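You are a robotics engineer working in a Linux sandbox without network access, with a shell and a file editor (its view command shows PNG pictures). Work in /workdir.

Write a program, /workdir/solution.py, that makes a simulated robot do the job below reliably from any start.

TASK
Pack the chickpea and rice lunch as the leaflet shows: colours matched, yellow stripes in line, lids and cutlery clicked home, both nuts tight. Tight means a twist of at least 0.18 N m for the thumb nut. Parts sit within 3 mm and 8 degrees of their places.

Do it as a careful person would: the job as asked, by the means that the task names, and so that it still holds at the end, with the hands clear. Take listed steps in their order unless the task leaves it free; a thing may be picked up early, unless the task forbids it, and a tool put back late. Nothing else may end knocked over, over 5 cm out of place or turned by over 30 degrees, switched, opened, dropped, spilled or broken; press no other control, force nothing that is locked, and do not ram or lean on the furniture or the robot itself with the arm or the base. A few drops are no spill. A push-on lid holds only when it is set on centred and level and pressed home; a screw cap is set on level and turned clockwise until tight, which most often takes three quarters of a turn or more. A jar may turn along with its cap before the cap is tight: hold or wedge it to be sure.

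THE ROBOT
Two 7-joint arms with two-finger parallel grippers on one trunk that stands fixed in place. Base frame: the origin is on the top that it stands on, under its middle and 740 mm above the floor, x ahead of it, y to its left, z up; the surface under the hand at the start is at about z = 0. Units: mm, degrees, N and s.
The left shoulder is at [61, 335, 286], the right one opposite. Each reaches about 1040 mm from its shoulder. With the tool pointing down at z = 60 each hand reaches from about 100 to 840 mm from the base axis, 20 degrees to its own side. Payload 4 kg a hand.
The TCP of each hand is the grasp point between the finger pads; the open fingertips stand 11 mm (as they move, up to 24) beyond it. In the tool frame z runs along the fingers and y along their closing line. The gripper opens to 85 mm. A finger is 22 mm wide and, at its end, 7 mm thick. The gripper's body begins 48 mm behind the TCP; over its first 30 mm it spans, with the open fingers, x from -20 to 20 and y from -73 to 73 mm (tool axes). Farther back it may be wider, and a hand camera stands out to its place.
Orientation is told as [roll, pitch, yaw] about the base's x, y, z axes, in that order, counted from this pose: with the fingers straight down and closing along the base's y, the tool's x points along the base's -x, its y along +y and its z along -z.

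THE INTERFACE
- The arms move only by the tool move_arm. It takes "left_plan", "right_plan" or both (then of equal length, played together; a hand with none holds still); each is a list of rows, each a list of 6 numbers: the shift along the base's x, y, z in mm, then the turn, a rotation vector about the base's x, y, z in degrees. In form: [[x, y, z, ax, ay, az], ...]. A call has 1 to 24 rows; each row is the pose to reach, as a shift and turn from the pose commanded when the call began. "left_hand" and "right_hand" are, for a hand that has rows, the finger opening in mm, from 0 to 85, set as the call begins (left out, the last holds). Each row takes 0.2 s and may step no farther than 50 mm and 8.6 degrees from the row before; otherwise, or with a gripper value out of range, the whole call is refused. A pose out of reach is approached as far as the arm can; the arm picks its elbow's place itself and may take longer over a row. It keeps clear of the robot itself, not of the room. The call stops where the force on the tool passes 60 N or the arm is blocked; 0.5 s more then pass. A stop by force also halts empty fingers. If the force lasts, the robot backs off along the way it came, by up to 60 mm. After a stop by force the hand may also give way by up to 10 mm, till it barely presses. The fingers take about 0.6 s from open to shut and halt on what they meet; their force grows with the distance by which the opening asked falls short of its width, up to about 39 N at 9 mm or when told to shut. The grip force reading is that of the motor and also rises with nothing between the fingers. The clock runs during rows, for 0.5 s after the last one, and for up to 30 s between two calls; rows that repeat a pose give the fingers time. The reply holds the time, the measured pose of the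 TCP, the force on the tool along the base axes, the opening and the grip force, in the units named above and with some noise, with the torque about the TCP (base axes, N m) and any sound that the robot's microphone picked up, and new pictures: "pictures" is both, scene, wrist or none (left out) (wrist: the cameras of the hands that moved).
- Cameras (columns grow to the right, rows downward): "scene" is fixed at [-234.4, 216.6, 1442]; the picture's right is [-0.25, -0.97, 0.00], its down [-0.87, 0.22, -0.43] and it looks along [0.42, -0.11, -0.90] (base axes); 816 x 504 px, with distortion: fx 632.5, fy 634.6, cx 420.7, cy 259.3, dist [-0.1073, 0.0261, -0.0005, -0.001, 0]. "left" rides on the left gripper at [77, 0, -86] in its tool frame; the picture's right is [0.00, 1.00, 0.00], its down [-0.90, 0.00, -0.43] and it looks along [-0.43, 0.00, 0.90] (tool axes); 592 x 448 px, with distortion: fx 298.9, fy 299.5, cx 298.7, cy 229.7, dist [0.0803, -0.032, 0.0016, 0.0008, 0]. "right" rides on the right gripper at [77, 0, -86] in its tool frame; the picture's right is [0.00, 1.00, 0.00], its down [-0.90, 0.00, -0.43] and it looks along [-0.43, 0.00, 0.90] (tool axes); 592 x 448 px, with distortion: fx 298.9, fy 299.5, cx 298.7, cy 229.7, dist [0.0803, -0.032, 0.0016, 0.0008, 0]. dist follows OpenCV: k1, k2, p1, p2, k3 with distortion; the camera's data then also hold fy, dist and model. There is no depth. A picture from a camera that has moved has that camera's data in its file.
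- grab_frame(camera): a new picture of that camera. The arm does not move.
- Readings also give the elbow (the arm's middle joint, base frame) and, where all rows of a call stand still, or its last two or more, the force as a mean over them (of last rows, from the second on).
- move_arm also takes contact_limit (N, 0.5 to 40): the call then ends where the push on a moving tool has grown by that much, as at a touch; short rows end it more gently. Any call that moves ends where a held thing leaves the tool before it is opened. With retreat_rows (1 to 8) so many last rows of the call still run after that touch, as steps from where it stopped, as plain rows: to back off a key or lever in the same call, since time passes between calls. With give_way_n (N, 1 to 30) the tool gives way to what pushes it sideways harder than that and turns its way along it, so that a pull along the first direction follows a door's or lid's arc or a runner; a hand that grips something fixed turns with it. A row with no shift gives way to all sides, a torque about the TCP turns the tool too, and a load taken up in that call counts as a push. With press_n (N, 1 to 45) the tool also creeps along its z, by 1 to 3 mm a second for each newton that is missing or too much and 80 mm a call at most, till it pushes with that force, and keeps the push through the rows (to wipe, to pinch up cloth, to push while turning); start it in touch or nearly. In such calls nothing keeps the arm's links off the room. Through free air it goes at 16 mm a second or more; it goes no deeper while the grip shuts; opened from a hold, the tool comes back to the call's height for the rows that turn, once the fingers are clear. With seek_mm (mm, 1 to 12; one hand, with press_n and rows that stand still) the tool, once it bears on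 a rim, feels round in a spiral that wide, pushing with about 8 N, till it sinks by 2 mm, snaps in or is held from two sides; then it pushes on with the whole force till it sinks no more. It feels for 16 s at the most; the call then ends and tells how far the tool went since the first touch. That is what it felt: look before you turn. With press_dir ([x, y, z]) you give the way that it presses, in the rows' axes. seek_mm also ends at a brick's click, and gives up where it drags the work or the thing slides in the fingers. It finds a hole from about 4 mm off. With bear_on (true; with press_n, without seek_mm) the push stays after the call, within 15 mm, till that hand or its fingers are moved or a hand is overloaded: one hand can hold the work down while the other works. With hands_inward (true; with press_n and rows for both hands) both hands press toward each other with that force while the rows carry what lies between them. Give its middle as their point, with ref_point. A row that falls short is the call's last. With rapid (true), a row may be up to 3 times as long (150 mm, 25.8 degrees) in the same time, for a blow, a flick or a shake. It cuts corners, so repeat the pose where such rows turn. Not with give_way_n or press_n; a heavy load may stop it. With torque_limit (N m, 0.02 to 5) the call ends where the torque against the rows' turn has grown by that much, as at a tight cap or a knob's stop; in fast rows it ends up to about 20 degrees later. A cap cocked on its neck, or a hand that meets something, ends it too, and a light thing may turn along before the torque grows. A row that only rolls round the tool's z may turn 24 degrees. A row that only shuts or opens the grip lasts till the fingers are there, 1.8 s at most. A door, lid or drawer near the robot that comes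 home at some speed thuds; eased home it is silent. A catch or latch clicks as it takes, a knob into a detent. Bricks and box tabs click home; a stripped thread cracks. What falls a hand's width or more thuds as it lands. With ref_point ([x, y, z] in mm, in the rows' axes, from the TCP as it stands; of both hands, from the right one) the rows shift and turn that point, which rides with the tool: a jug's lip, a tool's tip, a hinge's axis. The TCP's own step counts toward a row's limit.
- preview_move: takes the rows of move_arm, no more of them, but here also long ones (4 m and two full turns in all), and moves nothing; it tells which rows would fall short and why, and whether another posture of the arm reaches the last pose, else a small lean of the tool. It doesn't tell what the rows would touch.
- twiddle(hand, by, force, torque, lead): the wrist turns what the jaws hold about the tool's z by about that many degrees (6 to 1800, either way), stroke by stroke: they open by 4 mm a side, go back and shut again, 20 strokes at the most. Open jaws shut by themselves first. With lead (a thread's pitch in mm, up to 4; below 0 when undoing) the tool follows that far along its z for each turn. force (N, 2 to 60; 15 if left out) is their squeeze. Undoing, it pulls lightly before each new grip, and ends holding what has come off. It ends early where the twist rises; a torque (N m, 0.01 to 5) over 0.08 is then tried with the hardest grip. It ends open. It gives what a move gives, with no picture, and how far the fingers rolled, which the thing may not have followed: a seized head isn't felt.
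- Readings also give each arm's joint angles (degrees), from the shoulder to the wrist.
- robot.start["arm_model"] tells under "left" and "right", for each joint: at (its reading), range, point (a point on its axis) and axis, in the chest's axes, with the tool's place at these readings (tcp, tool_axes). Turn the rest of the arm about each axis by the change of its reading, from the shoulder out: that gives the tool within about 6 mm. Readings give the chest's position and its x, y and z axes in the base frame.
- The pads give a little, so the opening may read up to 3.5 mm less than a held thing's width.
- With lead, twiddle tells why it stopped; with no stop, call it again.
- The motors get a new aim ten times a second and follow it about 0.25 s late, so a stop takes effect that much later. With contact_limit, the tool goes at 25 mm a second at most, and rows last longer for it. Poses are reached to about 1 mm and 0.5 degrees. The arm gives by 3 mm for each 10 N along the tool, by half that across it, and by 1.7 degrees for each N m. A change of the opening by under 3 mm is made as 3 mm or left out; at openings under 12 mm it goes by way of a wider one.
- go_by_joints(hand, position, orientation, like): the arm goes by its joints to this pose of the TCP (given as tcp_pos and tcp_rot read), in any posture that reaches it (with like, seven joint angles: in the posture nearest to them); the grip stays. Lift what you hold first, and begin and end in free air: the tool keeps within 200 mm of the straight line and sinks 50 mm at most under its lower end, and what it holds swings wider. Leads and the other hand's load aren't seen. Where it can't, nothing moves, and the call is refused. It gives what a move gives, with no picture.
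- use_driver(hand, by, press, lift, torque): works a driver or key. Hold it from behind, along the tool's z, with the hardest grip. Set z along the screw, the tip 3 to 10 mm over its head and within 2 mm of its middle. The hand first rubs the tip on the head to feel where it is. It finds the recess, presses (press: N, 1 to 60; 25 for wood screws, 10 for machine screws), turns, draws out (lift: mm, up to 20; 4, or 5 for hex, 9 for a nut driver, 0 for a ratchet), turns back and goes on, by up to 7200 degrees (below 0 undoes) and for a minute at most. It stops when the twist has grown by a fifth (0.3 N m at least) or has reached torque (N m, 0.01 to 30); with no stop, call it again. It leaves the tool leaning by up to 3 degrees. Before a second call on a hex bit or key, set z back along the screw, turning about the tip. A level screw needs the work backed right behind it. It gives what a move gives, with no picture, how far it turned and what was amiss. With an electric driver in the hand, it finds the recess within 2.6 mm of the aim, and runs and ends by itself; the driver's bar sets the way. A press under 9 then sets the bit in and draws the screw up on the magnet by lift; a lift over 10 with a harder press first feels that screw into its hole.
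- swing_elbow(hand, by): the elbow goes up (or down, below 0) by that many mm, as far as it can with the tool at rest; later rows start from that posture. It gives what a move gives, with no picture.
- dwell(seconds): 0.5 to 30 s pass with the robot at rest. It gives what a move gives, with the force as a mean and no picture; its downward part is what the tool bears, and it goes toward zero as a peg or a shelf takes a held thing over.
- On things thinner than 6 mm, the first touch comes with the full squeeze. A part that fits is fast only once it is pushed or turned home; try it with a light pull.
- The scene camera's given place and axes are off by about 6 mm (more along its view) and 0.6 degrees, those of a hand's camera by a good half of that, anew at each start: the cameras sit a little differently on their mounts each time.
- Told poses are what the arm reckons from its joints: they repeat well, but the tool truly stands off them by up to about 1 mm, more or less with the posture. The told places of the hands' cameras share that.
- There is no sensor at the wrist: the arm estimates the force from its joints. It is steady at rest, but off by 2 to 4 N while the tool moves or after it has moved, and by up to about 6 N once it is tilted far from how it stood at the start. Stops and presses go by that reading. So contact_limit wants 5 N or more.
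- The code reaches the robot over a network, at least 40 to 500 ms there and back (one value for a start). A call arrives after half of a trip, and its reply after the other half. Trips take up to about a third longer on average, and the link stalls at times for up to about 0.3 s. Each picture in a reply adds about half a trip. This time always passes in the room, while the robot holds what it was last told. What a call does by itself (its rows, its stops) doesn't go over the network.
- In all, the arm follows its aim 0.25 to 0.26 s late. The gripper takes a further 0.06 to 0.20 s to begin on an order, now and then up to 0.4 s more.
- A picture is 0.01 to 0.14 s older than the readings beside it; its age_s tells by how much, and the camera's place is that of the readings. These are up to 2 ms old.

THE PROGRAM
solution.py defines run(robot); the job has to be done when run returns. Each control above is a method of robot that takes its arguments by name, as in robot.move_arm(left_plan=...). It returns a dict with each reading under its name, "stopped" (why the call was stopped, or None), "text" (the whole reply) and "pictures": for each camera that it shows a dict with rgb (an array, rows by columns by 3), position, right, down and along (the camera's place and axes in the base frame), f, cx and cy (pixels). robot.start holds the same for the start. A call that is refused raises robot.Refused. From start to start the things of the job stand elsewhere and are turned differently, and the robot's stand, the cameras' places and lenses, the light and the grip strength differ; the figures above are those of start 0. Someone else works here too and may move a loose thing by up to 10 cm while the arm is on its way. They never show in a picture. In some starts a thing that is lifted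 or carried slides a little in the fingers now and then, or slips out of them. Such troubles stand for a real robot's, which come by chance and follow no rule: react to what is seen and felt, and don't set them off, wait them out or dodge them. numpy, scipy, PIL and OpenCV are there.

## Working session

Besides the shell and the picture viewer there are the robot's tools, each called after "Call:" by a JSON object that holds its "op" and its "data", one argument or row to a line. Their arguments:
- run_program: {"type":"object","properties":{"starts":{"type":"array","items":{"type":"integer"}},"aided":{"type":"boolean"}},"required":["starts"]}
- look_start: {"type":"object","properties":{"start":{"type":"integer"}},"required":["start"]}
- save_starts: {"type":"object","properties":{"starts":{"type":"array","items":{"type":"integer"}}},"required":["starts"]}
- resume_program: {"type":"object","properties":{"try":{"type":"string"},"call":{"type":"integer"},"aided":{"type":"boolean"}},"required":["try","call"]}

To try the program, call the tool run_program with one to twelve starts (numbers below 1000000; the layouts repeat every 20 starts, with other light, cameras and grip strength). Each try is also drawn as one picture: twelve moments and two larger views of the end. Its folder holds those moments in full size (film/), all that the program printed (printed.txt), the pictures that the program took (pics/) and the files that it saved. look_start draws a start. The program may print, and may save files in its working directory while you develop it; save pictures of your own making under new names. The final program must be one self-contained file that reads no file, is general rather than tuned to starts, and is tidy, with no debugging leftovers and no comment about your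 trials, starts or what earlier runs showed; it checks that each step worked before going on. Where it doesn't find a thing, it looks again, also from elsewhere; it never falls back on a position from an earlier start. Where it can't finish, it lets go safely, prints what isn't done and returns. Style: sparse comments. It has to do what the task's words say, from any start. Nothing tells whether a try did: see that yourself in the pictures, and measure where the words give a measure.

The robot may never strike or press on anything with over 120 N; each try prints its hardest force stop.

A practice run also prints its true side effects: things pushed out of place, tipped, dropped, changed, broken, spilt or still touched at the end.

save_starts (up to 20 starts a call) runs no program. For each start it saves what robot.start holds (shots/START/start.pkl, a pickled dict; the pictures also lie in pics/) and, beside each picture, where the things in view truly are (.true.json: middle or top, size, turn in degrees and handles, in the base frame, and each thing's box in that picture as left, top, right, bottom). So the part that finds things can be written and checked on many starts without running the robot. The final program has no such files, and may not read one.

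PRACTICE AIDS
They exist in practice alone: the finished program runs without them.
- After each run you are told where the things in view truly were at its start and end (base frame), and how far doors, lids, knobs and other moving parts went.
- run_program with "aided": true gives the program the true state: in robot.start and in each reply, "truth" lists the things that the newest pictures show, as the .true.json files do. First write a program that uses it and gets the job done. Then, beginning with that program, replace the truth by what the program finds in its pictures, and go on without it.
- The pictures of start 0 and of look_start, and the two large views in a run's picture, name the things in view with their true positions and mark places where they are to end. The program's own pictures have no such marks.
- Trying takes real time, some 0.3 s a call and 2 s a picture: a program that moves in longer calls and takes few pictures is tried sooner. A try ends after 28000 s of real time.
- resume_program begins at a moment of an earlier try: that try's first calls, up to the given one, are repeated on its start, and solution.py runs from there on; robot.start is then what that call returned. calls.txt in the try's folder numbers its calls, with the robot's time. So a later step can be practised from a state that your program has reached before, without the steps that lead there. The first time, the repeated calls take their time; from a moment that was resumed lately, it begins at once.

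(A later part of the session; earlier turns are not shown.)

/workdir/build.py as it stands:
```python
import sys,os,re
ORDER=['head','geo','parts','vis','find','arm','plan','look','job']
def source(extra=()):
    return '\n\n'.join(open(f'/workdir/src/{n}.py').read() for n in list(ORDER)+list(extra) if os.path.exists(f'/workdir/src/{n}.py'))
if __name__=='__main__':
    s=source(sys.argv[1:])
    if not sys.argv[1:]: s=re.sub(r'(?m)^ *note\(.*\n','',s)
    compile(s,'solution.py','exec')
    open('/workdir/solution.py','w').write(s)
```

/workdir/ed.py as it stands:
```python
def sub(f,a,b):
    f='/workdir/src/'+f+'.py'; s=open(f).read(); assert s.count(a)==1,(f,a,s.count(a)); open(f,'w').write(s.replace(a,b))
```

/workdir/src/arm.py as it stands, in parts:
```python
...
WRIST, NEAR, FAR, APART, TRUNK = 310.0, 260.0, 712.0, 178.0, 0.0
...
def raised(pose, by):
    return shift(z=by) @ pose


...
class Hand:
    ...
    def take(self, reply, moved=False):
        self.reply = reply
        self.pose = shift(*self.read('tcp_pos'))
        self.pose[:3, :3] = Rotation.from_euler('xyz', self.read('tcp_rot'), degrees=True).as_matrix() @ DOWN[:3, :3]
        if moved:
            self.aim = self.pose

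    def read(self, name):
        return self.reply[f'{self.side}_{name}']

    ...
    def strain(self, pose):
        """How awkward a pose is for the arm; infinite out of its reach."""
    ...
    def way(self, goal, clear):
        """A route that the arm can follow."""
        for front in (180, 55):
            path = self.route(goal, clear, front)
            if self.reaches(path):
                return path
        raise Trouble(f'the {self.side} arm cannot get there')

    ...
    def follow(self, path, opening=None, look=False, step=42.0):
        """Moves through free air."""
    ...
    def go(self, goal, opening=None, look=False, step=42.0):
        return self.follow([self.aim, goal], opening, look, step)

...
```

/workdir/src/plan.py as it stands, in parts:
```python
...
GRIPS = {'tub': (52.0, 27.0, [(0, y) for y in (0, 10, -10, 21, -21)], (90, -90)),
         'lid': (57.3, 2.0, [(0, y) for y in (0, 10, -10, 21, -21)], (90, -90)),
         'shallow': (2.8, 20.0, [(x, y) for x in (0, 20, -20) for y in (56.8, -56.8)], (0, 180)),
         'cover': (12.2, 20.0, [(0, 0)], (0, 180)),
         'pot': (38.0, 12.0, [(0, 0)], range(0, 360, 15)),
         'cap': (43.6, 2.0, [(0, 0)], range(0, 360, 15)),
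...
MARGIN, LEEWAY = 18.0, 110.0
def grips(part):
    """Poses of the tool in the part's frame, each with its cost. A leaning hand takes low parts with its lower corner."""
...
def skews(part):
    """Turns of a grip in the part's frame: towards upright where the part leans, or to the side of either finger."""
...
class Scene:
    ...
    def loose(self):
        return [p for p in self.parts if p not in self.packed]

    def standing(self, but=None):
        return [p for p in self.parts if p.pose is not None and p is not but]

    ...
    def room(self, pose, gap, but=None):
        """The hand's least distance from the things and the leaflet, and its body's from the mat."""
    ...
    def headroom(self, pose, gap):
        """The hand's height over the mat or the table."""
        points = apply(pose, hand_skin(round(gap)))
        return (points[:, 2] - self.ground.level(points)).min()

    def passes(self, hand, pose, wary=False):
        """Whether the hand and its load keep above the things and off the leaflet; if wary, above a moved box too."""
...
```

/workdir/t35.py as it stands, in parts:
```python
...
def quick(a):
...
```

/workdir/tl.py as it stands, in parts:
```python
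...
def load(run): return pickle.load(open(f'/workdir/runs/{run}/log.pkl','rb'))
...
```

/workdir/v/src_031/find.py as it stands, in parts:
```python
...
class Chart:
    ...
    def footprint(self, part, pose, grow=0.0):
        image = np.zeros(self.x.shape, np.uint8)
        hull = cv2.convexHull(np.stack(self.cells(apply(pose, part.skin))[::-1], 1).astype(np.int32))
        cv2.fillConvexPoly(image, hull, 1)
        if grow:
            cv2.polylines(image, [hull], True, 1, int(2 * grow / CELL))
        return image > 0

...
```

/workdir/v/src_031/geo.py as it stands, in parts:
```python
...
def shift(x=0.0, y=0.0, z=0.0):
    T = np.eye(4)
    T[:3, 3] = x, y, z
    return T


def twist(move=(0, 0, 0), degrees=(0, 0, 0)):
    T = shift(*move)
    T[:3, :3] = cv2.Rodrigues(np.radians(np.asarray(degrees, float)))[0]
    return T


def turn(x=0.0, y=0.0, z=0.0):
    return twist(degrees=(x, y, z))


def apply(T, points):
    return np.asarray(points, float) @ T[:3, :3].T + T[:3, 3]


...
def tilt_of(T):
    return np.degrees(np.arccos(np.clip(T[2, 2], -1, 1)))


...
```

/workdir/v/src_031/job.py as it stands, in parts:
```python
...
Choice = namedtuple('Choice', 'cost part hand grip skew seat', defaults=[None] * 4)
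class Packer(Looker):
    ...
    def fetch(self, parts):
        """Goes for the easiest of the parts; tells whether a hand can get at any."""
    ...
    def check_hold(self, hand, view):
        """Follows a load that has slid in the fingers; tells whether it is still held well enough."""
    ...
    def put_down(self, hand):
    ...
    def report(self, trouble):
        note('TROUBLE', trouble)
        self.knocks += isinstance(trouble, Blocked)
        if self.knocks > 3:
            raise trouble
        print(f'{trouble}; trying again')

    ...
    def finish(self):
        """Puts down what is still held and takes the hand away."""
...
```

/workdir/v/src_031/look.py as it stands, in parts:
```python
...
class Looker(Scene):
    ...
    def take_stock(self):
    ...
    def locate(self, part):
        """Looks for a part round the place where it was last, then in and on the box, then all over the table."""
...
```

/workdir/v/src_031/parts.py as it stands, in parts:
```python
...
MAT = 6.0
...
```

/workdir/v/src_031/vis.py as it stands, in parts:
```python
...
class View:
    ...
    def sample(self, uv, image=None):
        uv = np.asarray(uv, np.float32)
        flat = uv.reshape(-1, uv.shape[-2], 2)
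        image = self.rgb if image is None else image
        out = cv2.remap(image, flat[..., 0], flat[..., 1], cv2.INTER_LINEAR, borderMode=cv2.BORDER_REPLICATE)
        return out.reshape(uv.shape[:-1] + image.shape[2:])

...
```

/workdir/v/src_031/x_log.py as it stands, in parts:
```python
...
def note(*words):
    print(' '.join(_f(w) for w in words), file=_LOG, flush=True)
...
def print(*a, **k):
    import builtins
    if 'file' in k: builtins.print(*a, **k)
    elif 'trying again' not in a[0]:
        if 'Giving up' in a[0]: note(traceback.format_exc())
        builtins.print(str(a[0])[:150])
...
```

```bash
cd /workdir; python3 - <<'E'
import pickle,numpy as np
rows=pickle.load(open('v/quick.pkl','rb'))
for r in rows:
    if r[2]>7: print(r[0],r[1],round(r[2],1),*r[3:])
E
cat src/x_fault.py src/x_reach.py src/x_resume.py | cut -c1-200; cat src/find.py | sed -n 1,165p
```

```text
37 red tub 12.2 [137 451] -156 8 [422 149] ('l', 30, 0)
72 fork 10.9 [362 155] -86 0 [473 215] ('r', 0, 15)
74 fork 11.0 [321 177] -77 0 [424 216] ('r', 0, 15)
94 red tub 8.2 [145 308] -13 0 [425 105] ('r', 40, 0)
101 fork 8.0 [342 191] -90 0 [467 215] ('l', 40, 0)
147 nut 7.9 [139 393] 43 24 [425 211] ('l', 40, 0)
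148 red tub 7.1 [127 456] 70 5 [421 179] ('l', 40, 0)
181 spoon 11.1 [183 234] -108 24 [469 149] ('r', 30, 0)
181 fork 11.1 [369 102] -86 0 [469 149] ('r', 0, 15)
183 fork 8.4 [359 190] 103 0 [474 218] ('l', 30, 0)
200 red tub 7.2 [144 243] -46 0 [422 156] ('l', 40, 0)
202 red tub 13.8 [138 445] 62 6 [421 151] ('r', 40, 8)
212 white lid 11.9 [114 239] 144 4 [419 170] ('r', 20, 0)
213 red tub 7.1 [137 463] -114 6 [420 158] ('l', 40, 0)
214 red tub 7.4 [149 390] 17 0 [424  68] ('l', 40, 0)
230 red tub 14.5 [174 347] 0 8 [472  56] ('r', 30, 15)
272 red tub 10.5 [125 233] -37 5 [428 161] ('r', 20, 0)
272 nut 14.6 [137 338] -170 24 [428 161] ('r', 40, 12)
288 red lid 16.3 [124 241] -48 4 [425 164] ('r', 20, 0)
291 nut 16.7 [133 357] -1 24 [417 126] ('l', 40, 24)
305 red lid 7.3 [177 321] 158 6 [470 168] ('l', 40, 0)
310 fork 15.6 [327 161] -92 0 [422 169] ('r', 10, 15)
316 nut 15.3 [137 363] -103 24 [425 194] ('r', 40, 12)
317 red tub 19.2 [121 413] -146 5 [421 221] ('l', 30, 15)
318 nut 14.2 [140 371] 7 24 [424 199] ('r', 40, 12)
319 red lid 15.7 [171 328] 174 7 [468 115] ('r', 40, 6)
325 nut 13.9 [135 318] -177 24 [423 163] ('r', 40, 12)
327 red lid 16.7 [169 329] -9 6 [471 153] ('l', 40, 6)
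341 red lid 15.1 [167 396] -172 6 [469 151] ('l', 40, 6)
344 red tub 9.3 [132 542] 49 5 [423 156] ('l', 10, 0)
363 red tub 23.4 [139 283] 146 7 [424 208] ('r', 40, 15)
425 red tub 14.3 [136 458] -147 7 [421  66] ('l', 20, 15)
425 white lid 10.6 [130 227] -42 5 [421  66] ('r', 20, 0)
430 nut 8.7 [135 397] 125 24 [421 176] ('l', 40, 0)
444 fork 9.8 [354  92] -82 0 [467 154] ('r', 0, 8)
446 red tub 14.5 [125 260] 140 5 [420 170] ('r', 10, 15)
_P2 = Packer
class Packer(_P2):
    done = set()
    def nudge(s, tag):
        pick = int(abs(s.robot.start['left_tcp_pos'][0]) * 10) % 2
        if tag in (('tub', 'cap', 'tight'), ('shallow', 'nut', 'fork'))[pick] and tag not in s.done:
            s.done.add(tag); note('FAULT box', tag)
            s.move_box(shift(-45, 30 - 60 * pick) @ s.deep.pose @ turn(z=12))
    def deliver(s, hand):
        if not s.set_aside: s.nudge(hand.load.kind)
        return super().deliver(hand)
    def tighten(s, nut):
        s.nudge('tight')
        return super().tighten(nut)
def run(robot):
    import pickle
    J = Packer(robot); rng = np.random.default_rng(int(abs(robot.start['left_tcp_pos'][1]) * 10)); out = []
    for hand in J.hands[::-1]:
        hand.unwind(); hand.follow(hand.route(hand.park, lambda p: p[2, 3] > 320), 85)
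    for hand in J.hands:
        for own in (0, 1):
            s = hand.sign if own else -hand.sign
            J.travel(hand, hand.from_polar(hand.polar(tool(400, 200 * s, 330, hand.polar(tool(400, 200 * s, 330, 0))[1] + 180))))
            n = 0
            while n < 450:
                d, lean = rng.uniform(0, 360), 45 * rng.uniform() ** 0.7
                x, y, z = rng.uniform(120, 280), s * rng.uniform(0, 520), rng.choice([35, 90, 150])
                pose = shift(x, y, z) @ twist(degrees=(lean * np.cos(np.radians(d)), lean * np.sin(np.radians(d)), 0)) @ turn(z=rng.uniform(0, 360)) @ DOWN
                span = np.linalg.norm(apply(pose, (0, 0, -WRIST)) - hand.shoulder)
                if not 240 < span < 725 or abs(hand.polar(pose)[3] - 180) > 160 or hand.berth(pose) < 160: continue
                if not own and hand.berth(pose) > 290 or own and span > 400: continue
                if min(so.clearance(at, apply(pose, hand_skin(60))).min() for so, at in J.fixtures) < 2: continue
                path = hand.route(pose, lambda p: p[2, 3] > min(170, z + 100)); n += 1
                picks = np.unique(np.linspace(1, len(path) - 1, 24).round().astype(int))
                try: text = robot.preview_move(**{f'{hand.side}_plan': hand.rows([path[k] for k in picks])})['text']
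                except robot.Refused as e: text = 'refused ' + str(e)
                out.append((hand.side, own, pose, [path[k] for k in picks], text))
            other = J.hands[hand is J.hands[0]]
            print(hand.side, own, other.read('elbow'), other.read('joint angles'))
    pickle.dump(out, open('reach.pkl', 'wb'))
import base64, zlib
_S = pickle.loads(zlib.decompress(base64.b64decode(b'eJzt3XuYVlX1wPExULQkQdMsqLyUmpWlJmbhzEjqUfNueUnxJ8gIeMFEMU0QzAuig4aNRhmKoVlaphYqkgxq9SvNoLSLlKD5IzPzfo+U35l58YbMe/Y5Z6299j7v9/P0Bw/zvnuds/ZXpefJp0m
def _stock(self):
    g = self.ground = Ground.__new__(Ground); g.chart = Chart([])
    for n, b in _S['masks'].items(): setattr(g, n, np.frombuffer(b, bool).reshape(g.chart.x.shape))
    g.leaflet = [(Solid(*_S['leaf'], at=turn(x=90)), np.eye(4))]; self.fixtures += g.leaflet
    for p, (pose, pk) in zip(self.parts, _S['parts']): p.pose = None if pose is None else np.array(pose)
    self.packed += [p for kinds in STEPS for p, (pose, pk) in zip(self.parts, _S['parts']) if pk and p.kind in kinds]
    for h in self.hands:
        h.mount[:] = _S['mounts'][h.side]; h.mat = np.array(_S['mats'][h.side])
        if h.side == _S['busy']: self.busy = h
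Packer.take_stock = _stock
_run2 = run
def run(robot):
    robot.start.setdefault('pictures', dict()).update(robot.grab_frame(camera='scene')['pictures'])
    _run2(robot)
# ---------------------------------------------------------------- finding things

CELL = 2.0
TABLE = (20.0, 720.0, -560.0, 820.0)
FLAT = (8, 8, 0.05, 0.03, 0.03, 8)
FREE = (8, 8, 4, 8, 8, 8)


class Chart:
    """A top-down map, drawn from several views."""

    def __init__(self, views, bounds=TABLE):
        self.views, self.corner = views, np.array(bounds[::2])
        self.x, self.y = np.meshgrid(np.arange(*bounds[:2], CELL), np.arange(*bounds[2:], CELL), indexing='ij')
        self.layers = {}

    def layer(self, z):
        """For each view, the cells' pixels at this height and how much they count."""
        if z not in self.layers:
            self.layers = dict(list(self.layers.items())[-1:])
            points = np.stack([self.x, self.y, np.full_like(self.x, z)], -1)
            self.layers[z] = []
            for view in self.views:
                uv = view.project(points).astype(np.float32)
                sight = view.pose[:3, 3] - points
                steep = sight[..., 2] / np.linalg.norm(sight, axis=-1)
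                self.layers[z].append((uv, (view.clear(uv) * steep ** 4).astype(np.float16)))
        return self.layers[z]

    def map(self, colours, levels):
        """Where the views show one of the colours at all these heights."""
        total, weights = np.zeros(self.x.shape, np.float32), np.full(self.x.shape, 1e-3, np.float32)
        for view, *layers in zip(self.views, *(self.layer(z) for z in levels)):
            image = np.minimum(sum(view.mask(c) for c in colours), 1)
            weight = np.min([np.float32(weight) for _, weight in layers], 0)
            total += weight * np.min([view.sample(uv, image) for uv, _ in layers], 0)
            weights += weight
        return total / weights

    def cells(self, points):
        index = np.round((np.asarray(points)[..., :2] - self.corner) / CELL).astype(int)
        return tuple(np.moveaxis(np.clip(index, 0, np.array(self.x.shape) - 1), -1, 0))

    def footprint(self, part, pose, grow=0.0):
        image = np.zeros(self.x.shape, np.uint8)
        hull = cv2.convexHull(np.stack(self.cells(apply(pose, part.skin))[::-1], 1).astype(np.int32))
        cv2.fillConvexPoly(image, hull, 1)
        if grow:
            cv2.polylines(image, [hull], True, 1, int(2 * grow / CELL))
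        return image > 0

    def candidates(self, part, taken, level=MAT, count=4):
        """Poses on this level where the map looks most like the part."""
        levels = [level + part.height - 4] + [level + 3] * (part.height > 20 and part.looks != ('grain',))
        image = self.map(part.looks, levels) * ~taken
        half = int(part.radius / CELL) + 7
        yaws = np.arange(0, 180 if part.colour == 'teal' else max(part.period, 1), 600 / max(part.radius, 60))
        scores = []
        for yaw in yaws:
            shape = np.zeros((2 * half + 1, 2 * half + 1), np.uint8)
            for solid in part.solids:
                corners = apply(turn(z=yaw) @ solid.at, np.c_[solid.outline, np.zeros(len(solid.outline))])
                cv2.fillConvexPoly(shape, np.round(16 * (corners[:, 1::-1] / CELL + half)).astype(np.int32), 1, shift=4)
            band = cv2.dilate(shape, cv2.getStructuringElement(cv2.MORPH_ELLIPSE, (9, 9))) - shape
            scores.append(cv2.filter2D(image, -1, shape / shape.sum() - band / band.sum(), borderType=cv2.BORDER_CONSTANT))
        scores = np.array(scores)
        best, found = scores.max(0), []
        while len(found) < count and best.max() > 0.15:
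            cell = np.unravel_index(best.argmax(), best.shape)
            pose = shift(self.x[cell], self.y[cell], level) @ turn(z=yaws[scores[:, cell[0], cell[1]].argmax()])
            found.append((best[cell], pose))
            best[np.hypot(self.x - pose[0, 3], self.y - pose[1, 3]) < max(0.8 * part.radius, 25)] = 0
        return found


def fit(part, views, guess, spread, stages, obstacles=()):
    """The part's pose that suits the views best, and how well the pictures bear it out."""
    middle = shift(z=part.height / 2)
    cameras = [inv(v.pose) for v in views]

    def pose(x):
        return guess @ middle @ twist(x[:3], x[3:]) @ inv(middle)

    x, support, count = align(lambda x: [Sighting(v, part, pose(x), obstacles) for v in views],
                              lambda x: [c @ pose(x) for c in cameras], spread, stages)
    return pose(x), support * ramp(count, 0, 15)


def shown(view, part, pose, obstacles):
    """The share of the part that the view can show."""
    points = apply(pose, part.skin[::max(1, len(part.skin) // 24)])
    return np.mean(view.within(view.project(points)) & ~view.hidden(points, obstacles, 3))


def best_views(views, part, pose, obstacles, count=3):
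    """The views of one hand that show most of the part."""
    merits = [shown(view, part, pose, obstacles) ** 2 / distance(view.pose, pose) for view in views]
    order = np.argsort(merits)[::-1]
    first = views[order[0]]
    return [views[k] for k in order if views[k].mount is first.mount and merits[k] >= 0.5 * merits[order[0]]][:count]


def marks(part, views, pose):
    """How well the coloured marks on a tier or the cover agree with the pose."""
    total = 0.0
    for solid in part.solids:
        if solid.colour not in (None, 'teal'):
            top = np.c_[solid.points - 1.3 * solid.normals, np.full(len(solid.points), solid.high)]
            points = apply(pose @ solid.at, top)
            total += sum(v.sample(v.project(points)[None], v.mask(solid.colour)).mean() for v in views)
    return total


def search(chart, wanted, known, taken, levels=(MAT,)):
    """Gives poses to those wanted parts that the chart's views show on these levels; the surest go first."""
    obstacles = [(s, p.pose) for p in known for s in p.solids[:1]]
    taken = taken.copy()
    for part in known:
        taken |= chart.footprint(part, part.pose) & (MAT in levels)
    offers = []
    for part in wanted:
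        for score, guess in (offer for level in levels for offer in chart.candidates(part, taken, level)):
            views = best_views(chart.views, part, guess, obstacles)
            if part.colour == 'teal':
                pose = fit(part, views, guess, FLAT, (6, 3), obstacles)[0]
                pose = max((pose, pose @ turn(z=180)), key=lambda p: marks(part, views, p))
                pose, support = fit(part, views, pose, FLAT, (3, 1.5), obstacles)
                support += 0.2
            else:
                pose, support = fit(part, views, guess, FREE, (4, 2, 1), obstacles)
            if support > 0.45 and support + score > 0.85:
                offers.append((support + 0.3 * score, part, pose))
    for _, part, pose in sorted(offers, key=lambda offer: -offer[0]):
        shape = chart.footprint(part, pose)
        if part.pose is None and taken[shape].mean() < 0.3:
            part.pose = pose
            taken |= shape


class Ground:
    """The mat, the bare table and the leaflet, as the first survey shows them."""

    def __init__(self, chart):
        self.chart = Chart([])
        self.bare = cv2.medianBlur(chart.map(('wood',), (MAT,)), 5) > 0.6
        self.leaflet, self.behind = [], np.zeros(chart.x.shape, bool)
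        paper = cv2.morphologyEx(np.uint8(chart.map(('paper',), (MAT,)) > 0.4), cv2.MORPH_CLOSE, np.ones((5, 5)))
        count, labels, stats, _ = cv2.connectedComponentsWithStats(paper)
        widest = 1 + stats[1:, cv2.CC_STAT_WIDTH].argmax() if count > 1 else 0
        if widest and stats[widest, cv2.CC_STAT_WIDTH] * CELL > 250:
            sheet = labels == widest
            foot = np.percentile(np.where(sheet, chart.x, np.inf).min(0)[sheet.any(0)], 30)
            edge = chart.y[sheet & (np.abs(chart.x - foot - 6) < 7)]
            left, right = edge.max(), min(edge.min(), edge.max() - 420)
            profile = [(foot, 0), (foot + 200, 0), (foot + 200, 290), (foot + 90, 290)]
            self.leaflet = [(Solid(profile, -left, -right, at=turn(x=90)), np.eye(4))]
            self.behind = (chart.x > foot) & (chart.y < left + 0.5 * (chart.x - foot))
        patches = cv2.morphologyEx(np.uint8(chart.map(('mat',), (MAT,)) > 0.4), cv2.MORPH_OPEN, np.ones((9, 9)))
        _, labels, stats, _ = cv2.connectedComponentsWithStats(patches)
        for k in np.argsort(stats[1:, cv2.CC_STAT_AREA])[-1:]:
            patches = cv2.fillConvexPoly(0 * patches, cv2.convexHull(cv2.findNonZero(np.uint8(labels == k + 1))), 1)
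        self.mat = (patches > 0) & ~self.bare & ~self.behind

    def level(self, points):
        return np.where(self.bare[self.chart.cells(points)], 0, MAT)
```

```bash
cd /workdir && python3 - <<'E'
from ed import sub
sub('look',"""        return hand.follow(hand.way(goal, lambda pose: self.passes(hand, pose, wary)), opening, look)
""","""        path = hand.way(goal, lambda pose: self.passes(hand, pose, wary))
        if opening and len(path) > 2 and self.room(hand.aim, opening) < 3:
            hand.follow(path[:2])
            path = path[1:]
        return hand.follow(path, opening, look)
""")
sub('look',"        self.surveys = 0\n","        self.surveys = self.vain_searches = 0\n")
sub('look',"""        note('located', part.name, part.pose)
        if part.pose is None:
""","""        note('located', part.name, part.pose)
        self.vain_searches = (self.vain_searches + 1) * (part.pose is None)
        if part.pose is None:
""")
sub('job',"        if self.knocks > 3:\n","        if self.knocks > 3 or self.vain_searches > 5:\n")
E
cat > src/x_lean.py <<'E'
_P3 = Packer
class Packer(_P3):
    force = None
    def choose(s, part, hands):
        if s.force is None: return super().choose(part, hands)
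        by, x = s.force
        _, height, spots, headings = GRIPS[part.kind]
        pivot = shift(*spots[0], height + 4)
        skew = pivot @ twist(degrees=by * turn(z=headings[0])[:3, 0]) @ inv(pivot)
        offers = []
        for hand, (cost, grip) in product(hands, grips(part)):
            if x is not None and abs(apply(grip, (0, 0, 24))[0] - x) > 5: continue
            lift = max(0, 1.5 - s.headroom(part.pose @ skew @ grip, GRIPS[part.kind][0]))
            grip = raised(grip, min(lift, 2)); pose = part.pose @ skew @ grip
            offers.append((cost + hand.strain(pose) + 0.2 * (hand is not s.busy), hand, grip, pose))
        for cost, hand, grip, pose in sorted(offers, key=lambda o: o[0]):
            if cost + s.cost(hand, part, pose, GRIPS[part.kind][0] + 12) < np.inf: return Choice(cost, part, hand, grip, skew, None)
        return Choice(np.inf, part)
    def pack(s):
        s.take_stock()
        P = {p.name: p for p in s.parts}
        for name, by, x in (('fork', 0, -46), ('fork', 15, None), ('fork', -15, None), ('fork', 8, None), ('fork', 15, 10), ('spoon', 0, 10), ('spoon', 15, None), ('spoon', -15, -54),
                            ('red tub', 15, None), ('white tub', -15, None), ('red lid', 6, None), ('white lid', -6, None)):
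            part = P[name]; s.force = by, x; note('TEST', name, by, x)
            for k in range(3):
                try:
                    if part.pose is None: s.locate(part)
                    if not s.busy.load and not s.fetch([part]): note('TEST no grip'); break
                    if s.busy.load:
                        hand = s.busy
                        view = hand.go(raised(hand.aim, 40), look=True)
                        s.check_hold(hand, view)
                        s.put_down(hand); note('TEST done'); break
                except (Trouble, s.robot.Refused) as trouble:
                    s.report(trouble)
E
python3 build.py x_log x_lean
```

```text
(no output)
```

Call:
{"op": "run_program", "data": {
  "starts": [0,5,7,12]
}}

```text
start 0: the program ran to its end; ended at 856 s after 405 calls; force stops 0; side effects: none; picture: runs/032_start0/film.png
truly, at the start (base frame, mm): deep lunch tier middle [473.0, 60.0, 70.0], turned -90.0 degrees; rice tub middle [333.0, 495.0, 29.0], turned -30.0 degrees; chickpea tub middle [536.0, 249.0, 29.0], turned 96.0 degrees; shallow lunch tier middle [535.0, 394.0, 28.0], turned -166.0 degrees; cilantro pot middle [380.0, -239.0, 21.0], turned 98.0 degrees; lemon pot middle [321.0, -27.0, 21.0], turned 116.0 degrees; yogurt pot middle [369.0, -338.0, 21.0], turned -103.0 degrees; chili pot middle [375.0, 99.0, 21.0], turned 12.0 degrees; lunch box cover middle [475.0, -240.0, 24.0], turned -90.0 degrees; rice tub lid middle [202.0, 119.0, 12.0], turned 46.0 degrees; chickpea tub lid middle [218.0, 320.0, 12.0], turned -121.0 degrees; green pot cap middle [276.0, -160.0, 12.0], turned 37.0 degrees; yellow pot cap middle [178.0, -234.0, 10.0], turned 119.0 degrees; blue pot cap middle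 [281.0, -397.0, 9.0], turned 151.0 degrees; orange pot cap middle [183.0, -133.0, 10.0], turned -23.0 degrees; lunch spoon middle [210.0, -7.0, 12.0], turned 165.0 degrees
truly, at the end (base frame, mm): deep lunch tier middle [473.0, 59.0, 70.0], turned -90.0 degrees; rice tub middle [528.0, 186.0, 42.0], turned -94.0 degrees; chickpea tub middle [536.0, 251.0, 29.0], turned 96.0 degrees; shallow lunch tier middle [535.0, 394.0, 28.0], turned -166.0 degrees; cilantro pot middle [380.0, -239.0, 21.0], turned 98.0 degrees; lemon pot middle [321.0, -27.0, 21.0], turned 116.0 degrees; yogurt pot middle [369.0, -338.0, 21.0], turned -103.0 degrees; chili pot middle [375.0, 99.0, 21.0], turned 12.0 degrees; lunch box cover middle [475.0, -240.0, 24.0], turned -90.0 degrees; rice tub lid middle [355.0, -125.0, 12.0], turned -180.0 degrees; chickpea tub lid middle [306.0, 275.0, 12.0], turned 120.0 degrees; green pot cap middle [276.0, -160.0, 12.0], turned 37.0 degrees; yellow pot cap middle [178.0, -234.0, 10.0], turned 119.0 degrees; blue pot cap middle [281.0, -397.0, 9.0], turned 151.0 degrees; orange pot cap middle [183.0, -133.0, 10.0], turned -23.0 degrees; lunch spoon middle [281.0, 50.0, 12.0], turned -119.0 degrees
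Not done: the shallow is not packed; the cover is not packed; the white lid is not packed; the red lid is not packed; the white tub is not packed; the

start 5: the program ran to its end; ended at 664 s after 367 calls; force stops 0; side effects: none; picture: runs/032_start5/film.png
truly, at the start (base frame, mm): deep lunch tier middle [473.0, 160.0, 70.0], turned -90.0 degrees; rice tub middle [238.0, 605.0, 28.0], turned 106.0 degrees; chickpea tub middle [267.0, 495.0, 29.0], turned 57.0 degrees; shallow lunch tier middle [500.0, 428.0, 28.0], turned -178.0 degrees; cilantro pot middle [404.0, -17.0, 21.0], turned 102.0 degrees; lemon pot middle [262.0, 159.0, 21.0], turned -7.0 degrees; yogurt pot middle [178.0, -240.0, 19.0], turned 178.0 degrees; chili pot middle [177.0, 221.0, 19.0], turned -137.0 degrees; lunch box cover middle [451.0, -195.0, 24.0], turned -81.0 degrees; rice tub lid middle [305.0, 285.0, 12.0], turned -92.0 degrees; chickpea tub lid middle [305.0, 373.0, 12.0], turned -92.0 degrees; green pot cap middle [308.0, -58.0, 12.0], turned 168.0 degrees; yellow pot cap middle [331.0, -287.0, 10.0], turned -8.0 degrees; blue pot cap middle [225.0, -87.0, 12.0], turned 31.0 degrees; orange pot cap middle [243.0, -302.0, 6.0], turned -166.0 degrees; lunch spoon middle [186.0, 21.0, 11.0], turned -38.0 degrees
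truly, at the end (base frame, mm): deep lunch tier middle [473.0, 160.0, 70.0], turned -90.0 degrees; rice tub middle [239.0, 604.0, 28.0], turned 106.0 degrees; chickpea tub middle [268.0, 496.0, 29.0], turned 57.0 degrees; shallow lunch tier middle [500.0, 428.0, 28.0], turned -178.0 degrees; cilantro pot middle [404.0, -17.0, 21.0], turned 102.0 degrees; lemon pot middle [262.0, 159.0, 21.0], turned -7.0 degrees; yogurt pot middle [178.0, -240.0, 19.0], turned 178.0 degrees; chili pot middle [177.0, 221.0, 19.0], turned -137.0 degrees; lunch box cover middle [451.0, -195.0, 24.0], turned -81.0 degrees; rice tub lid middle [304.0, 275.0, 12.0], turned 90.0 degrees; chickpea tub lid middle [306.0, -174.0, 12.0], turned 180.0 degrees; green pot cap middle [308.0, -58.0, 12.0], turned 168.0 degrees; yellow pot cap middle [331.0, -287.0, 10.0], turned -8.0 degrees; blue pot cap middle [225.0, -87.0, 12.0], turned 31.0 degrees; orange pot cap middle [243.0, -302.0, 6.0], turned -166.0 degrees; lunch spoon middle [280.0, 76.0, 12.0], turned -120.0 degrees
Not done: the shallow is not packed; the cover is not packed; the white lid is not packed; the red lid is not packed; the white tub is not packed; the

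start 7: the program ran to its end; ended at 596 s after 380 calls; force stops 0; side effects: none; picture: runs/032_start7/film.png
truly, at the start (base frame, mm): deep lunch tier middle [473.0, 160.0, 70.0], turned -90.0 degrees; rice tub middle [281.0, 596.0, 29.0], turned -89.0 degrees; chickpea tub middle [311.0, 430.0, 29.0], turned 175.0 degrees; shallow lunch tier middle [533.0, 461.0, 28.0], turned -67.0 degrees; cilantro pot middle [335.0, -120.0, 21.0], turned -15.0 degrees; lemon pot middle [403.0, -302.0, 15.0], turned 153.0 degrees; yogurt pot middle [335.0, -266.0, 21.0], turned 3.0 degrees; chili pot middle [201.0, 74.0, 21.0], turned 148.0 degrees; lunch box cover middle [475.0, -140.0, 24.0], turned -90.0 degrees; rice tub lid middle [345.0, 316.0, 12.0], turned -102.0 degrees; chickpea tub lid middle [179.0, 392.0, 11.0], turned 100.0 degrees; green pot cap middle [311.0, -21.0, 12.0], turned -149.0 degrees; yellow pot cap middle [197.0, -250.0, 12.0], turned -104.0 degrees; blue pot cap middle [174.0, -59.0, 9.0], turned 52.0 degrees; orange pot cap middle [278.0, -184.0, 12.0], turned 75.0 degrees; lunch spoon middle [255.0, 141.0, 12.0], turned -90.0 degrees
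truly, at the end (base frame, mm): deep lunch tier middle [473.0, 160.0, 70.0], turned -90.0 degrees; rice tub middle [282.0, 594.0, 29.0], turned -89.0 degrees; chickpea tub middle [312.0, 429.0, 29.0], turned 174.0 degrees; shallow lunch tier middle [533.0, 461.0, 28.0], turned -67.0 degrees; cilantro pot middle [335.0, -120.0, 21.0], turned -15.0 degrees; lemon pot middle [403.0, -302.0, 15.0], turned 153.0 degrees; yogurt pot middle [335.0, -266.0, 21.0], turned 3.0 degrees; chili pot middle [201.0, 74.0, 21.0], turned 148.0 degrees; lunch box cover middle [475.0, -140.0, 24.0], turned -90.0 degrees; rice tub lid middle [280.0, 276.0, 12.0], turned -120.0 degrees; chickpea tub lid middle [406.0, 425.0, 12.0], turned 180.0 degrees; green pot cap middle [311.0, -21.0, 12.0], turned -149.0 degrees; yellow pot cap middle [197.0, -250.0, 12.0], turned -104.0 degrees; blue pot cap middle [174.0, -59.0, 9.0], turned 52.0 degrees; orange pot cap middle [278.0, -184.0, 12.0], turned 75.0 degrees; lunch spoon middle [256.0, 175.0, 12.0], turned -90.0 degrees
Not done: the shallow is not packed; the cover is not packed; the white lid is not packed; the red lid is not packed; the white tub is not packed; the

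start 12: the program ran to its end; ended at 714 s after 391 calls; force stops 0; side effects: none; picture: runs/032_start12/film.png
truly, at the start (base frame, mm): deep lunch tier middle [473.0, 160.0, 70.0], turned -90.0 degrees; rice tub middle [253.0, 623.0, 27.0], turned 75.0 degrees; chickpea tub middle [172.0, 220.0, 27.0], turned 8.0 degrees; shallow lunch tier middle [521.0, 399.0, 28.0], turned 3.0 degrees; cilantro pot middle [384.0, -171.0, 21.0], turned 178.0 degrees; lemon pot middle [363.0, -229.0, 21.0], turned -60.0 degrees; yogurt pot middle [297.0, -296.0, 18.0], turned 81.0 degrees; chili pot middle [373.0, 71.0, 21.0], turned 7.0 degrees; lunch box cover middle [481.0, -178.0, 24.0], turned 89.0 degrees; rice tub lid middle [278.0, 499.0, 12.0], turned -88.0 degrees; chickpea tub lid middle [266.0, 392.0, 12.0], turned -4.0 degrees; green pot cap middle [198.0, 15.0, 12.0], turned -59.0 degrees; yellow pot cap middle [188.0, -298.0, 9.0], turned -16.0 degrees; blue pot cap middle [205.0, -73.0, 12.0], turned -142.0 degrees; orange pot cap middle [176.0, -164.0, 9.0], turned -51.0 degrees; lunch spoon middle [211.0, 100.0, 12.0], turned 5.0 degrees
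truly, at the end (base frame, mm): deep lunch tier middle [473.0, 160.0, 70.0], turned -90.0 degrees; rice tub middle [253.0, 622.0, 27.0], turned 76.0 degrees; chickpea tub middle [173.0, 219.0, 27.0], turned 8.0 degrees; shallow lunch tier middle [521.0, 399.0, 28.0], turned 3.0 degrees; cilantro pot middle [384.0, -171.0, 21.0], turned 178.0 degrees; lemon pot middle [363.0, -229.0, 21.0], turned -60.0 degrees; yogurt pot middle [297.0, -296.0, 18.0], turned 81.0 degrees; chili pot middle [373.0, 71.0, 21.0], turned 7.0 degrees; lunch box cover middle [481.0, -178.0, 24.0], turned 89.0 degrees; rice tub lid middle [330.0, 475.0, 12.0], turned -30.0 degrees; chickpea tub lid middle [280.0, 300.0, 12.0], turned -1.0 degrees; green pot cap middle [198.0, 15.0, 12.0], turned -59.0 degrees; yellow pot cap middle [188.0, -298.0, 9.0], turned -16.0 degrees; blue pot cap middle [205.0, -73.0, 12.0], turned -142.0 degrees; orange pot cap middle [176.0, -164.0, 9.0], turned -51.0 degrees; lunch spoon middle [280.0, 149.0, 12.0], turned -90.0 degrees
Not done: the shallow is not packed; the cover is not packed; the white lid is not packed; the red lid is not packed; the white tub is not packed; the
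```

```bash
cd /workdir && for d in runs/032_*; do echo "## $d"; grep -E '^TEST|^=====|TROUBLE|^before|^grip|^held|^hold|^met|put down|located|Error|thud' $d/log.txt | cut -c1-150 | awk '/^TEST [a-z]+ ?[a-z]* -?[0-9]/{printf "\n%s: ",$0;next} /^=====/{printf "%s ",$0~/left/?"L":"R";next} /^grip/{printf "gap %s; ",$(NF-4);next} /^before/{printf "bef %s %s %s; ",$(NF-2),$(NF-1),$NF;next} /^held/{printf "%s; ",$0;next} /^hold/{printf "hold %s..%s; ",$2,$NF;next} /put down/{printf "down; ";next} {printf "%s; ",substr($0,1,70)}'; echo; done
```

```text
## runs/032_start0

TEST fork 0 -46: R bef 0.02 False 0.49; TROUBLE the fork is not between the fingers; located fork [417.3 233.4 6.4 y110.5 t5.2]; L bef 0.69 False 0.66; gap 14.10; held (-0.41 -0.05 0.11); hold 0.73..0.93; down; TEST done; 
TEST fork 15 None: R bef 0.41 False 0.66; gap 15.10; held (-1.02 -0.35 0.84); hold 0.57..0.62; down; TEST done; 
TEST fork -15 None: R bef 0.50 False 0.72; gap 15.10; held (-2.58 0.09 0.68); hold 0.66..0.71; down; TEST done; 
TEST fork 8 None: R bef 0.58 False 0.34; gap 14.70; held (-0.86 -0.16 0.42); hold 0.64..0.68; down; TEST done; 
TEST fork 15 10: R bef 0.37 False 0.76; gap 15.10; held (0.69 0.09 0.60); hold 0.74..0.76; down; TEST done; 
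TEST spoon 0 10: R bef 0.86 False 0.48; gap 14.10; held (-0.38 0.04 -0.38); hold 0.88..0.89; down; TEST done; 
TEST spoon 15 None: R bef 0.66 False 0.21; gap 15.10; held (-0.23 0.15 0.31); hold 0.49..0.73; down; TEST done; 
TEST spoon -15 -54: R bef 0.57 False 0.64; gap 15.10; held (-0.49 0.14 0.63); hold 0.66..0.75; down; TEST done; 
TEST red tub 15 None: L bef 0.56 False 0.48; gap 56.50; TROUBLE the grip missed the red tub; located red tub [536.9 249.3 2.2 y95.5 t0.4]; L bef 0.66 False 0.18; gap 56.10; TROUBLE the grip missed the red tub; located red tub [536.1 249.7 2.4 y95.9 t0.1]; L bef 0.69 False 0.27; gap 56.10; TROUBLE the grip missed the red tub; 
TEST white tub -15 None: L bef 0.69 False 0.33; gap 55.60; held (0.17 -1.54 0.82); hold 0.27..0.50; down; TROUBLE the left arm did not get through; TROUBLE the left arm did not get through; located white tub None; TROUBLE the white tub is nowhere to be seen; 
TEST red lid 6 None: R bef 0.88 False 0.72; gap 58.00; held (-1.02 0.43 0.14); hold 0.68..0.76; down; TEST done; 
TEST white lid -6 None: R bef 0.93 False 0.32; gap 58.00; held (-0.20 0.62 0.65); hold 0.65..0.66; down; TEST done; 
## runs/032_start12

TEST fork 0 -46: L bef 0.79 False 0.39; gap 14.00; held (0.35 0.19 0.00); hold 0.75..0.96; down; TEST done; 
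TEST fork 15 None: L bef 0.61 False 0.42; gap 14.80; held (-0.60 -0.11 0.75); hold 0.69..0.85; down; TEST done; 
TEST fork -15 None: L bef 0.52 False 0.27; gap 14.80; held (-2.41 0.46 0.66); hold 0.47..0.58; down; TEST done; 
TEST fork 8 None: L bef 0.75 False 0.40; gap 14.50; held (-0.08 0.09 0.52); hold 0.73..0.85; down; TEST done; 
TEST fork 15 10: L bef 0.58 False 0.71; gap 14.80; held (0.12 0.30 0.62); hold 0.77..0.81; down; TEST done; 
TEST spoon 0 10: R bef 0.91 False 0.57; gap 14.00; held (-0.45 0.21 -0.08); hold 0.98..0.98; down; TEST done; 
TEST spoon 15 None: R bef 0.73 False 0.92; gap 14.80; held (-0.63 0.16 1.15); hold 0.50..0.66; down; TEST done; 
TEST spoon -15 -54: R bef 0.64 False 0.86; gap 15.20; held (-0.41 0.23 0.68); hold 0.63..0.67; down; TEST done; 
TEST red tub 15 None: R bef 0.75 False 0.41; gap 56.00; TROUBLE the grip missed the red tub; located red tub [174.5 220.5 4.0 y7.9 t6.8]; R bef 0.73 False 0.27; gap 56.00; TROUBLE the grip missed the red tub; located red tub [174.3 221.2 4.1 y7.9 t6.8]; R bef 0.71 False 0.61; gap 56.00; TROUBLE the grip missed the red tub; 
TEST white tub -15 None: L bef 0.79 False 0.45; gap 56.00; TROUBLE the grip missed the white tub; located white tub [251.5 622.6 3.9 y75.4 t2.8]; L bef 0.78 False 0.49; gap 56.00; TROUBLE the grip missed the white tub; located white tub [251.8 621.8 3.7 y75.5 t2.8]; L bef 0.71 False 0.66; gap 56.00; TROUBLE the grip missed the white tub; 
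TEST red lid 6 None: R bef 0.93 False 0.60; gap 58.00; held (0.10 0.72 0.66); hold 0.74..0.79; down; TEST done; 
TEST white lid -6 None: L bef 0.82 False 0.49; gap 57.50; held (-0.00 0.95 -0.23); hold 0.50..0.55; down; TEST done; 
## runs/032_start5

TEST fork 0 -46: L bef 0.83 False 0.22; gap 14.00; held (-0.08 0.32 0.01); hold 0.80..0.94; down; TEST done; 
TEST fork 15 None: R bef 0.48 False 0.50; gap 15.20; held (-1.20 0.20 0.33); hold 0.67..0.68; down; TEST done; 
TEST fork -15 None: TEST no grip; 
TEST fork 8 None: R bef 0.65 False 0.53; gap 14.80; held (-1.47 0.09 0.02); hold 0.65..0.73; down; TEST done; 
TEST fork 15 10: R bef 0.52 False 0.88; gap 15.20; held (0.11 0.13 0.42); hold 0.77..0.79; down; TEST done; 
TEST spoon 0 10: R bef 0.87 False 0.34; gap 14.00; held (0.04 0.06 0.03); hold 0.91..0.98; down; TEST done; 
TEST spoon 15 None: R bef 0.76 False 0.55; gap 15.20; held (-0.12 0.19 0.05); hold 0.54..0.73; down; TEST done; 
TEST spoon -15 -54: R bef 0.78 False 0.24; gap 15.20; held (-0.73 0.17 0.15); hold 0.65..0.77; down; TEST done; 
TEST red tub 15 None: L bef 0.74 False 0.72; gap 56.00; TROUBLE the grip missed the red tub; located red tub [267.5 495.1 1.7 y57.2 t0.6]; L bef 0.75 False 0.22; gap 56.00; TROUBLE the grip missed the red tub; located red tub [267.6 495.4 2.1 y57.1 t0.4]; L bef 0.75 False 0.90; gap 56.00; TROUBLE the grip missed the red tub; 
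TEST white tub -15 None: L bef 0.70 False 0.35; gap 56.00; TROUBLE the grip missed the white tub; located white tub [239.4 602.0 5.0 y105.2 t7.5]; L bef 0.74 False 0.38; gap 56.00; TROUBLE the grip missed the white tub; located white tub [239.8 601.5 4.9 y105.4 t7.5]; L bef 0.73 False 0.41; gap 56.00; TROUBLE the grip missed the white tub; 
TEST red lid 6 None: L bef 0.88 False 0.39; gap 58.00; held (0.35 -0.34 0.53); hold 0.60..0.59; down; TEST done; 
TEST white lid -6 None: R bef 0.90 False 0.61; gap 57.60; held (0.16 0.48 0.26); hold 0.70..0.70; down; TEST done; 
## runs/032_start7

TEST fork 0 -46: L bef 0.67 False 0.68; gap 14.00; held (-1.37 0.22 -0.29); hold 0.70..0.74; down; TEST done; 
TEST fork 15 None: L bef 0.63 False 0.73; gap 15.10; held (-1.03 0.31 0.77); hold 0.64..0.71; down; TEST done; 
TEST fork -15 None: R bef 0.43 False 0.60; gap 15.10; held (-0.46 0.00 0.48); hold 0.52..0.60; down; TEST done; 
TEST fork 8 None: R bef 0.70 False 0.67; gap 14.80; held (-0.79 0.18 0.62); hold 0.60..0.61; down; TEST done; 
TEST fork 15 10: R bef 0.75 False 0.60; gap 15.10; held (-0.03 0.99 0.27); hold 0.60..0.63; down; TEST done; 
TEST spoon 0 10: R bef 0.95 False 0.68; gap 14.00; held (-1.14 0.16 -0.18); hold 0.98..0.98; down; TEST done; 
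TEST spoon 15 None: R bef 0.55 False 0.55; gap 14.80; held (-2.58 0.04 0.46); hold 0.56..0.73; down; TEST done; 
TEST spoon -15 -54: R bef 0.58 False 0.54; gap 15.10; held (-1.01 0.24 0.54); hold 0.59..0.74; down; TEST done; 
TEST red tub 15 None: L bef 0.54 False 0.61; gap 56.50; TROUBLE the grip missed the red tub; located red tub [311.5 429.2 2.5 y174.6 t0.9]; L bef 0.59 False 0.25; gap 56.90; TROUBLE the grip missed the red tub; located red tub [311.7 429.4 2.5 y174.5 t0.8]; L bef 0.59 False 0.44; gap 56.90; TROUBLE the grip missed the red tub; 
TEST white tub -15 None: L bef 0.77 False 0.48; gap 56.20; TROUBLE the grip missed the white tub; located white tub [280.9 595.5 5.4 y91.0 t0.5]; L bef 0.76 False 0.25; gap 56.20; TROUBLE the grip missed the white tub; located white tub [281.2 594.6 5.5 y90.9 t0.6]; L bef 0.65 False 0.67; gap 56.50; TROUBLE the grip missed the white tub; 
TEST red lid 6 None: L bef 0.75 False 0.59; gap 57.60; held (0.68 -0.75 0.59); hold 0.54..0.56; down; TEST done; 
TEST white lid -6 None: R bef 0.88 False 0.33; gap 57.60; held (-0.31 0.75 0.38); hold 0.64..0.66; down; TEST done; 
```

```bash
cd /workdir && awk '/TEST white tub/{p=1} /TEST red lid/{p=0} p' runs/032_start0/log.txt | cut -c1-260; cat sv.py
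```

```text
TEST white tub -15 None
===== white tub 0.00 left [0.0 0.0 47.8 y90.0 t0.0] 15.00 False
  view 84 call 315 left [312.6 456.7 160.3 y-120.0 t15.9] (-0.07 0.09 -0.07) [5, 17, 24, 121, 7, 53, -46]
  view 85 call 317 left [342.4 501.1 111.9 y-120.0 t16.1] (-0.03 -0.06 -0.20) [-3, 28, 23, 117, 4, 46, -38]
measure white tub [333.3 494.9 6.4 y149.6 t0.3] 0.81 [333.4 494.8 6.0 y149.7 t0.0] 0.83 False
  view 86 call 323 left [337.3 492.3 53.2 y-120.0 t15.1] (0.19 -0.27 -0.03) [-4, 34, 21, 122, 1, 35, -38]
before [0.1 0.1 0.0 y0.0 t0.0] 0.69 False 0.33
grip white tub 55.60 38.30 [-1.3, -2.1, 2.4]
  view 87 call 324 left [337.4 492.6 54.0 y-120.3 t15.1] (0.29 0.03 0.77) [-4, 34, 21, 122, 1, 35, -38]
held (0.17 -1.54 0.82)
  view 88 call 326 left [337.0 492.6 118.7 y-120.3 t15.1] (-0.05 0.02 0.23) [-2, 26, 23, 118, 3, 46, -38]
hold 0.27 (-0.04 -0.15 0.02) 0.27 (-1.62 -0.20 4.13) 1.70 0.50
put down white tub [555.3 222.8 58.8 y150.3 t0.2]
blocked None [555.3 222.8 73.8 y150.3 t0.2] [559.6 220.0 91.0 y150.1 t1.1] 18.01 0.92 [8.1, 40.3, -6.9, 91.3, 6.3, 47.7, 12.3] [-3.1, -2.4, 28.6]
TROUBLE the left arm did not get through
blocked None [333.4 494.8 270.0 y140.4 t0.0] [329.0 497.3 252.3 y140.9 t0.8] 18.40 0.93 [-35.2, 5.6, -3.9, 111.4, 0.9, 63.7, 70.1] [0.9, -0.4, -0.6]
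TROUBLE the left arm did not get through
  view 89 call 333 left [334.0 495.3 270.8 y140.0 t0.4] (0.32 0.27 0.40) [-35, 5, -4, 109, 0, 67, 71]
  view 90 call 336 left [333.6 495.1 269.8 y-79.9 t0.2] (0.12 0.17 -0.10) [-26, 4, 5, 110, -1, 66, -68]
  view 91 call 339 left [359.8 519.8 330.3 y60.2 t0.2] (-0.10 -0.10 0.15) [-41, 6, -9, 95, 1, 78, 151]
  view 92 call 341 left [570.0 389.9 329.8 y59.9 t0.1] (0.00 -0.05 -0.10) [-16, 30, -18, 64, 9, 87, 121]
  view 93 call 343 left [329.9 289.9 329.7 y59.9 t0.0] (-0.05 -0.05 -0.15) [-16, -4, -22, 106, -2, 78, 114]
  view 94 call 345 left [329.8 60.1 330.1 y59.9 t0.1] (-0.10 0.05 0.05) [14, 14, -39, 90, 9, 80, 66]
  view 95 call 347 left [570.3 140.0 330.0 y59.9 t0.1] (0.15 0.00 0.00) [6, 36, -32, 56, 18, 92, 88]
  view 96 call 353 right [329.8 -319.8 330.0 y-60.4 t0.1] (-0.10 0.10 0.00) [-18, -5, -18, 106, -1, 78, 120]
  view 97 call 355 right [570.3 -240.2 329.7 y-59.9 t0.1] (0.15 -0.10 -0.15) [-1, 31, -21, 63, 11, 88, 103]
  view 98 call 357 right [550.3 -9.6 329.6 y-59.9 t0.1] (0.15 0.20 -0.20) [26, 42, -20, 43, 14, 97, 80]
  view 99 call 359 right [329.7 -100.2 330.5 y-59.9 t0.1] (-0.15 -0.10 0.25) [18, 8, -26, 95, 4, 78, 76]
located white tub None
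TROUBLE the white tub is nowhere to be seen
from lib import *
import sys
V=runviews(sys.argv[1]); ids=[int(a) for a in sys.argv[2].split(',')]; mode=sys.argv[3] if len(sys.argv)>3 else 'o'
S=float(sys.argv[4]) if len(sys.argv)>4 else 1.5; box=[int(a) for a in sys.argv[5].split(',')] if len(sys.argv)>5 else [0,0,592,448]
ims=[overlay(V[i],S,box) if mode=='o' else cv2.resize(V[i].rgb.astype(np.uint8)[box[1]:box[3],box[0]:box[2]],None,fx=S,fy=S,interpolation=cv2.INTER_CUBIC) for i in ids]
sheet(ims,'a',min(len(ims),max(1,int(1850/ims[0].shape[1]))),labels=ids)
```

```bash
cd /workdir && python3 - <<'E'
from ed import sub
sub('job',"< hand.read('finger_gap') < width + 4:","< hand.read('finger_gap') < width + 4 + tilt_of(skew) / 6:")
sub('job',"""        for other in self.standing():
            free &= ~chart.footprint(other, other.pose, LEEWAY * (self.box_moved and other in self.packed))
""","""        for other in self.parts:
            at = other.last if other.pose is None else other.pose
            if other is not part and at is not None:
                free &= ~chart.footprint(other, at, LEEWAY * (self.box_moved and other in self.packed))
""")
sub('job',"elif lost := [p for p in parts if p.pose is None]:","elif lost := [p for p in (parts if self.vain_searches else self.loose()) if p.pose is None]:")
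E
cat > src/x_scramble.py <<'E'
from scipy.spatial import cKDTree
_P3 = Packer
class Mover(_P3):
    force = place = None
    def choose(s, part, hands):
        return super().choose(part, hands) if s.force is None else s.force
    def clearing(s, hand):
        return super().clearing(hand) if s.place is None else s.place
    def free(s, part, T):
        w = apply(T, part.skin)[:, :2]
        if min(np.hypot(*(w - (60, k * 332)).T).min() for k in (1, -1)) < 62: return False
        return all(cKDTree(apply(p.pose, p.skin)[:, :2]).query(w)[0].min() > 13 and np.hypot(*(p.pose[:2, 3] - T[:2, 3])) > 30 for p in s.standing(part))
    def both(s, part, T):
        offers = []; width = GRIPS[part.kind][0]
        level = copy.copy(part); level.pose = T
        for skew, hand, (cost, grip) in product([np.eye(4), *skews(level)], s.hands, grips(part)):
            cost += tilt_of(skew) + hand.strain(part.pose @ skew @ grip) + 0.3 * hand.strain(T @ skew @ grip)
            if cost < np.inf: offers.append((cost, hand, grip, skew))
        for cost, hand, grip, skew in sorted(offers, key=lambda o: o[0])[:150]:
            grip = raised(grip, min(2, max(0, 1.5 - s.headroom(part.pose @ skew @ grip, width))))
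            if s.cost(hand, part, T @ skew @ grip, width + 12) + s.cost(hand, part, part.pose @ skew @ grip, width + 12) < np.inf:
                return Choice(cost, part, hand, grip, skew, None)
    def move(s, part, sample, hard):
        n = 0
        for k in range(3000):
            T = sample()
            if not s.free(part, T): continue
            n += 1
            if n > 25: break
            if not hard(part, T): continue
            c = s.both(part, T)
            if c is None: continue
            note('SCRAMBLE', part.name, T, c.hand.side, c.grip, tilt_of(c.skew))
            for _ in range(3):
                try:
                    if part.pose is None: s.locate(part)
                    s.force = c
                    if not s.busy.load: s.fetch([part])
                    s.force, s.place = None, T @ c.skew
                    s.put_down(s.busy); s.place = None; part.pose = T; note('SCRAMBLE done'); return
                except (Trouble, s.robot.Refused) as trouble:
                    s.force = s.place = None; note('TROUBLE scramble', trouble)
            if s.busy.load: s.put_down(s.busy)
            return
        note('SCRAMBLE none', part.name, n)
class Packer(_P3):
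    def pack(s):
        M = Mover(s.robot); M.take_stock()
        r = np.random.default_rng(int(abs(s.robot.start['left_tcp_pos'][1]) * 10)); P = {p.name: p for p in M.parts}
        dx, dy = M.deep.pose[:2, 3]
        def hard(part, T):
            keep, part.pose = part.pose, T
            M.setting = lambda *a: (0, None); c = M.choose(part, M.hands); del M.setting
            part.pose = keep
            return c.hand is not None and (apply(T @ c.skew @ c.grip, (0, 0, -WRIST))[0] < 70 or tilt_of(c.skew) > 1)
        M.move(P['fork'], lambda: shift(dx - 58 - r.uniform(42, 58), dy + r.uniform(-45, 45), MAT) @ turn(z=r.choice([90, -90]) + r.normal(0, 3)), lambda *a: True)
        for name in ('red tub', 'white lid'):
            M.move(P[name], lambda: shift(r.uniform(112, 135), r.choice([r.uniform(215, 290), r.uniform(400, 470)]), 0) @ turn(z=r.uniform(0, 360)), hard)
        M.finish()
        note('SCRAMBLED')
        for h, m in zip(s.hands, M.hands): h.take(m.reply, moved=True)
        _JOB[:] = [s]
        super().pack()
E
python3 build.py x_log x_scramble
```

```text
(no output)
```

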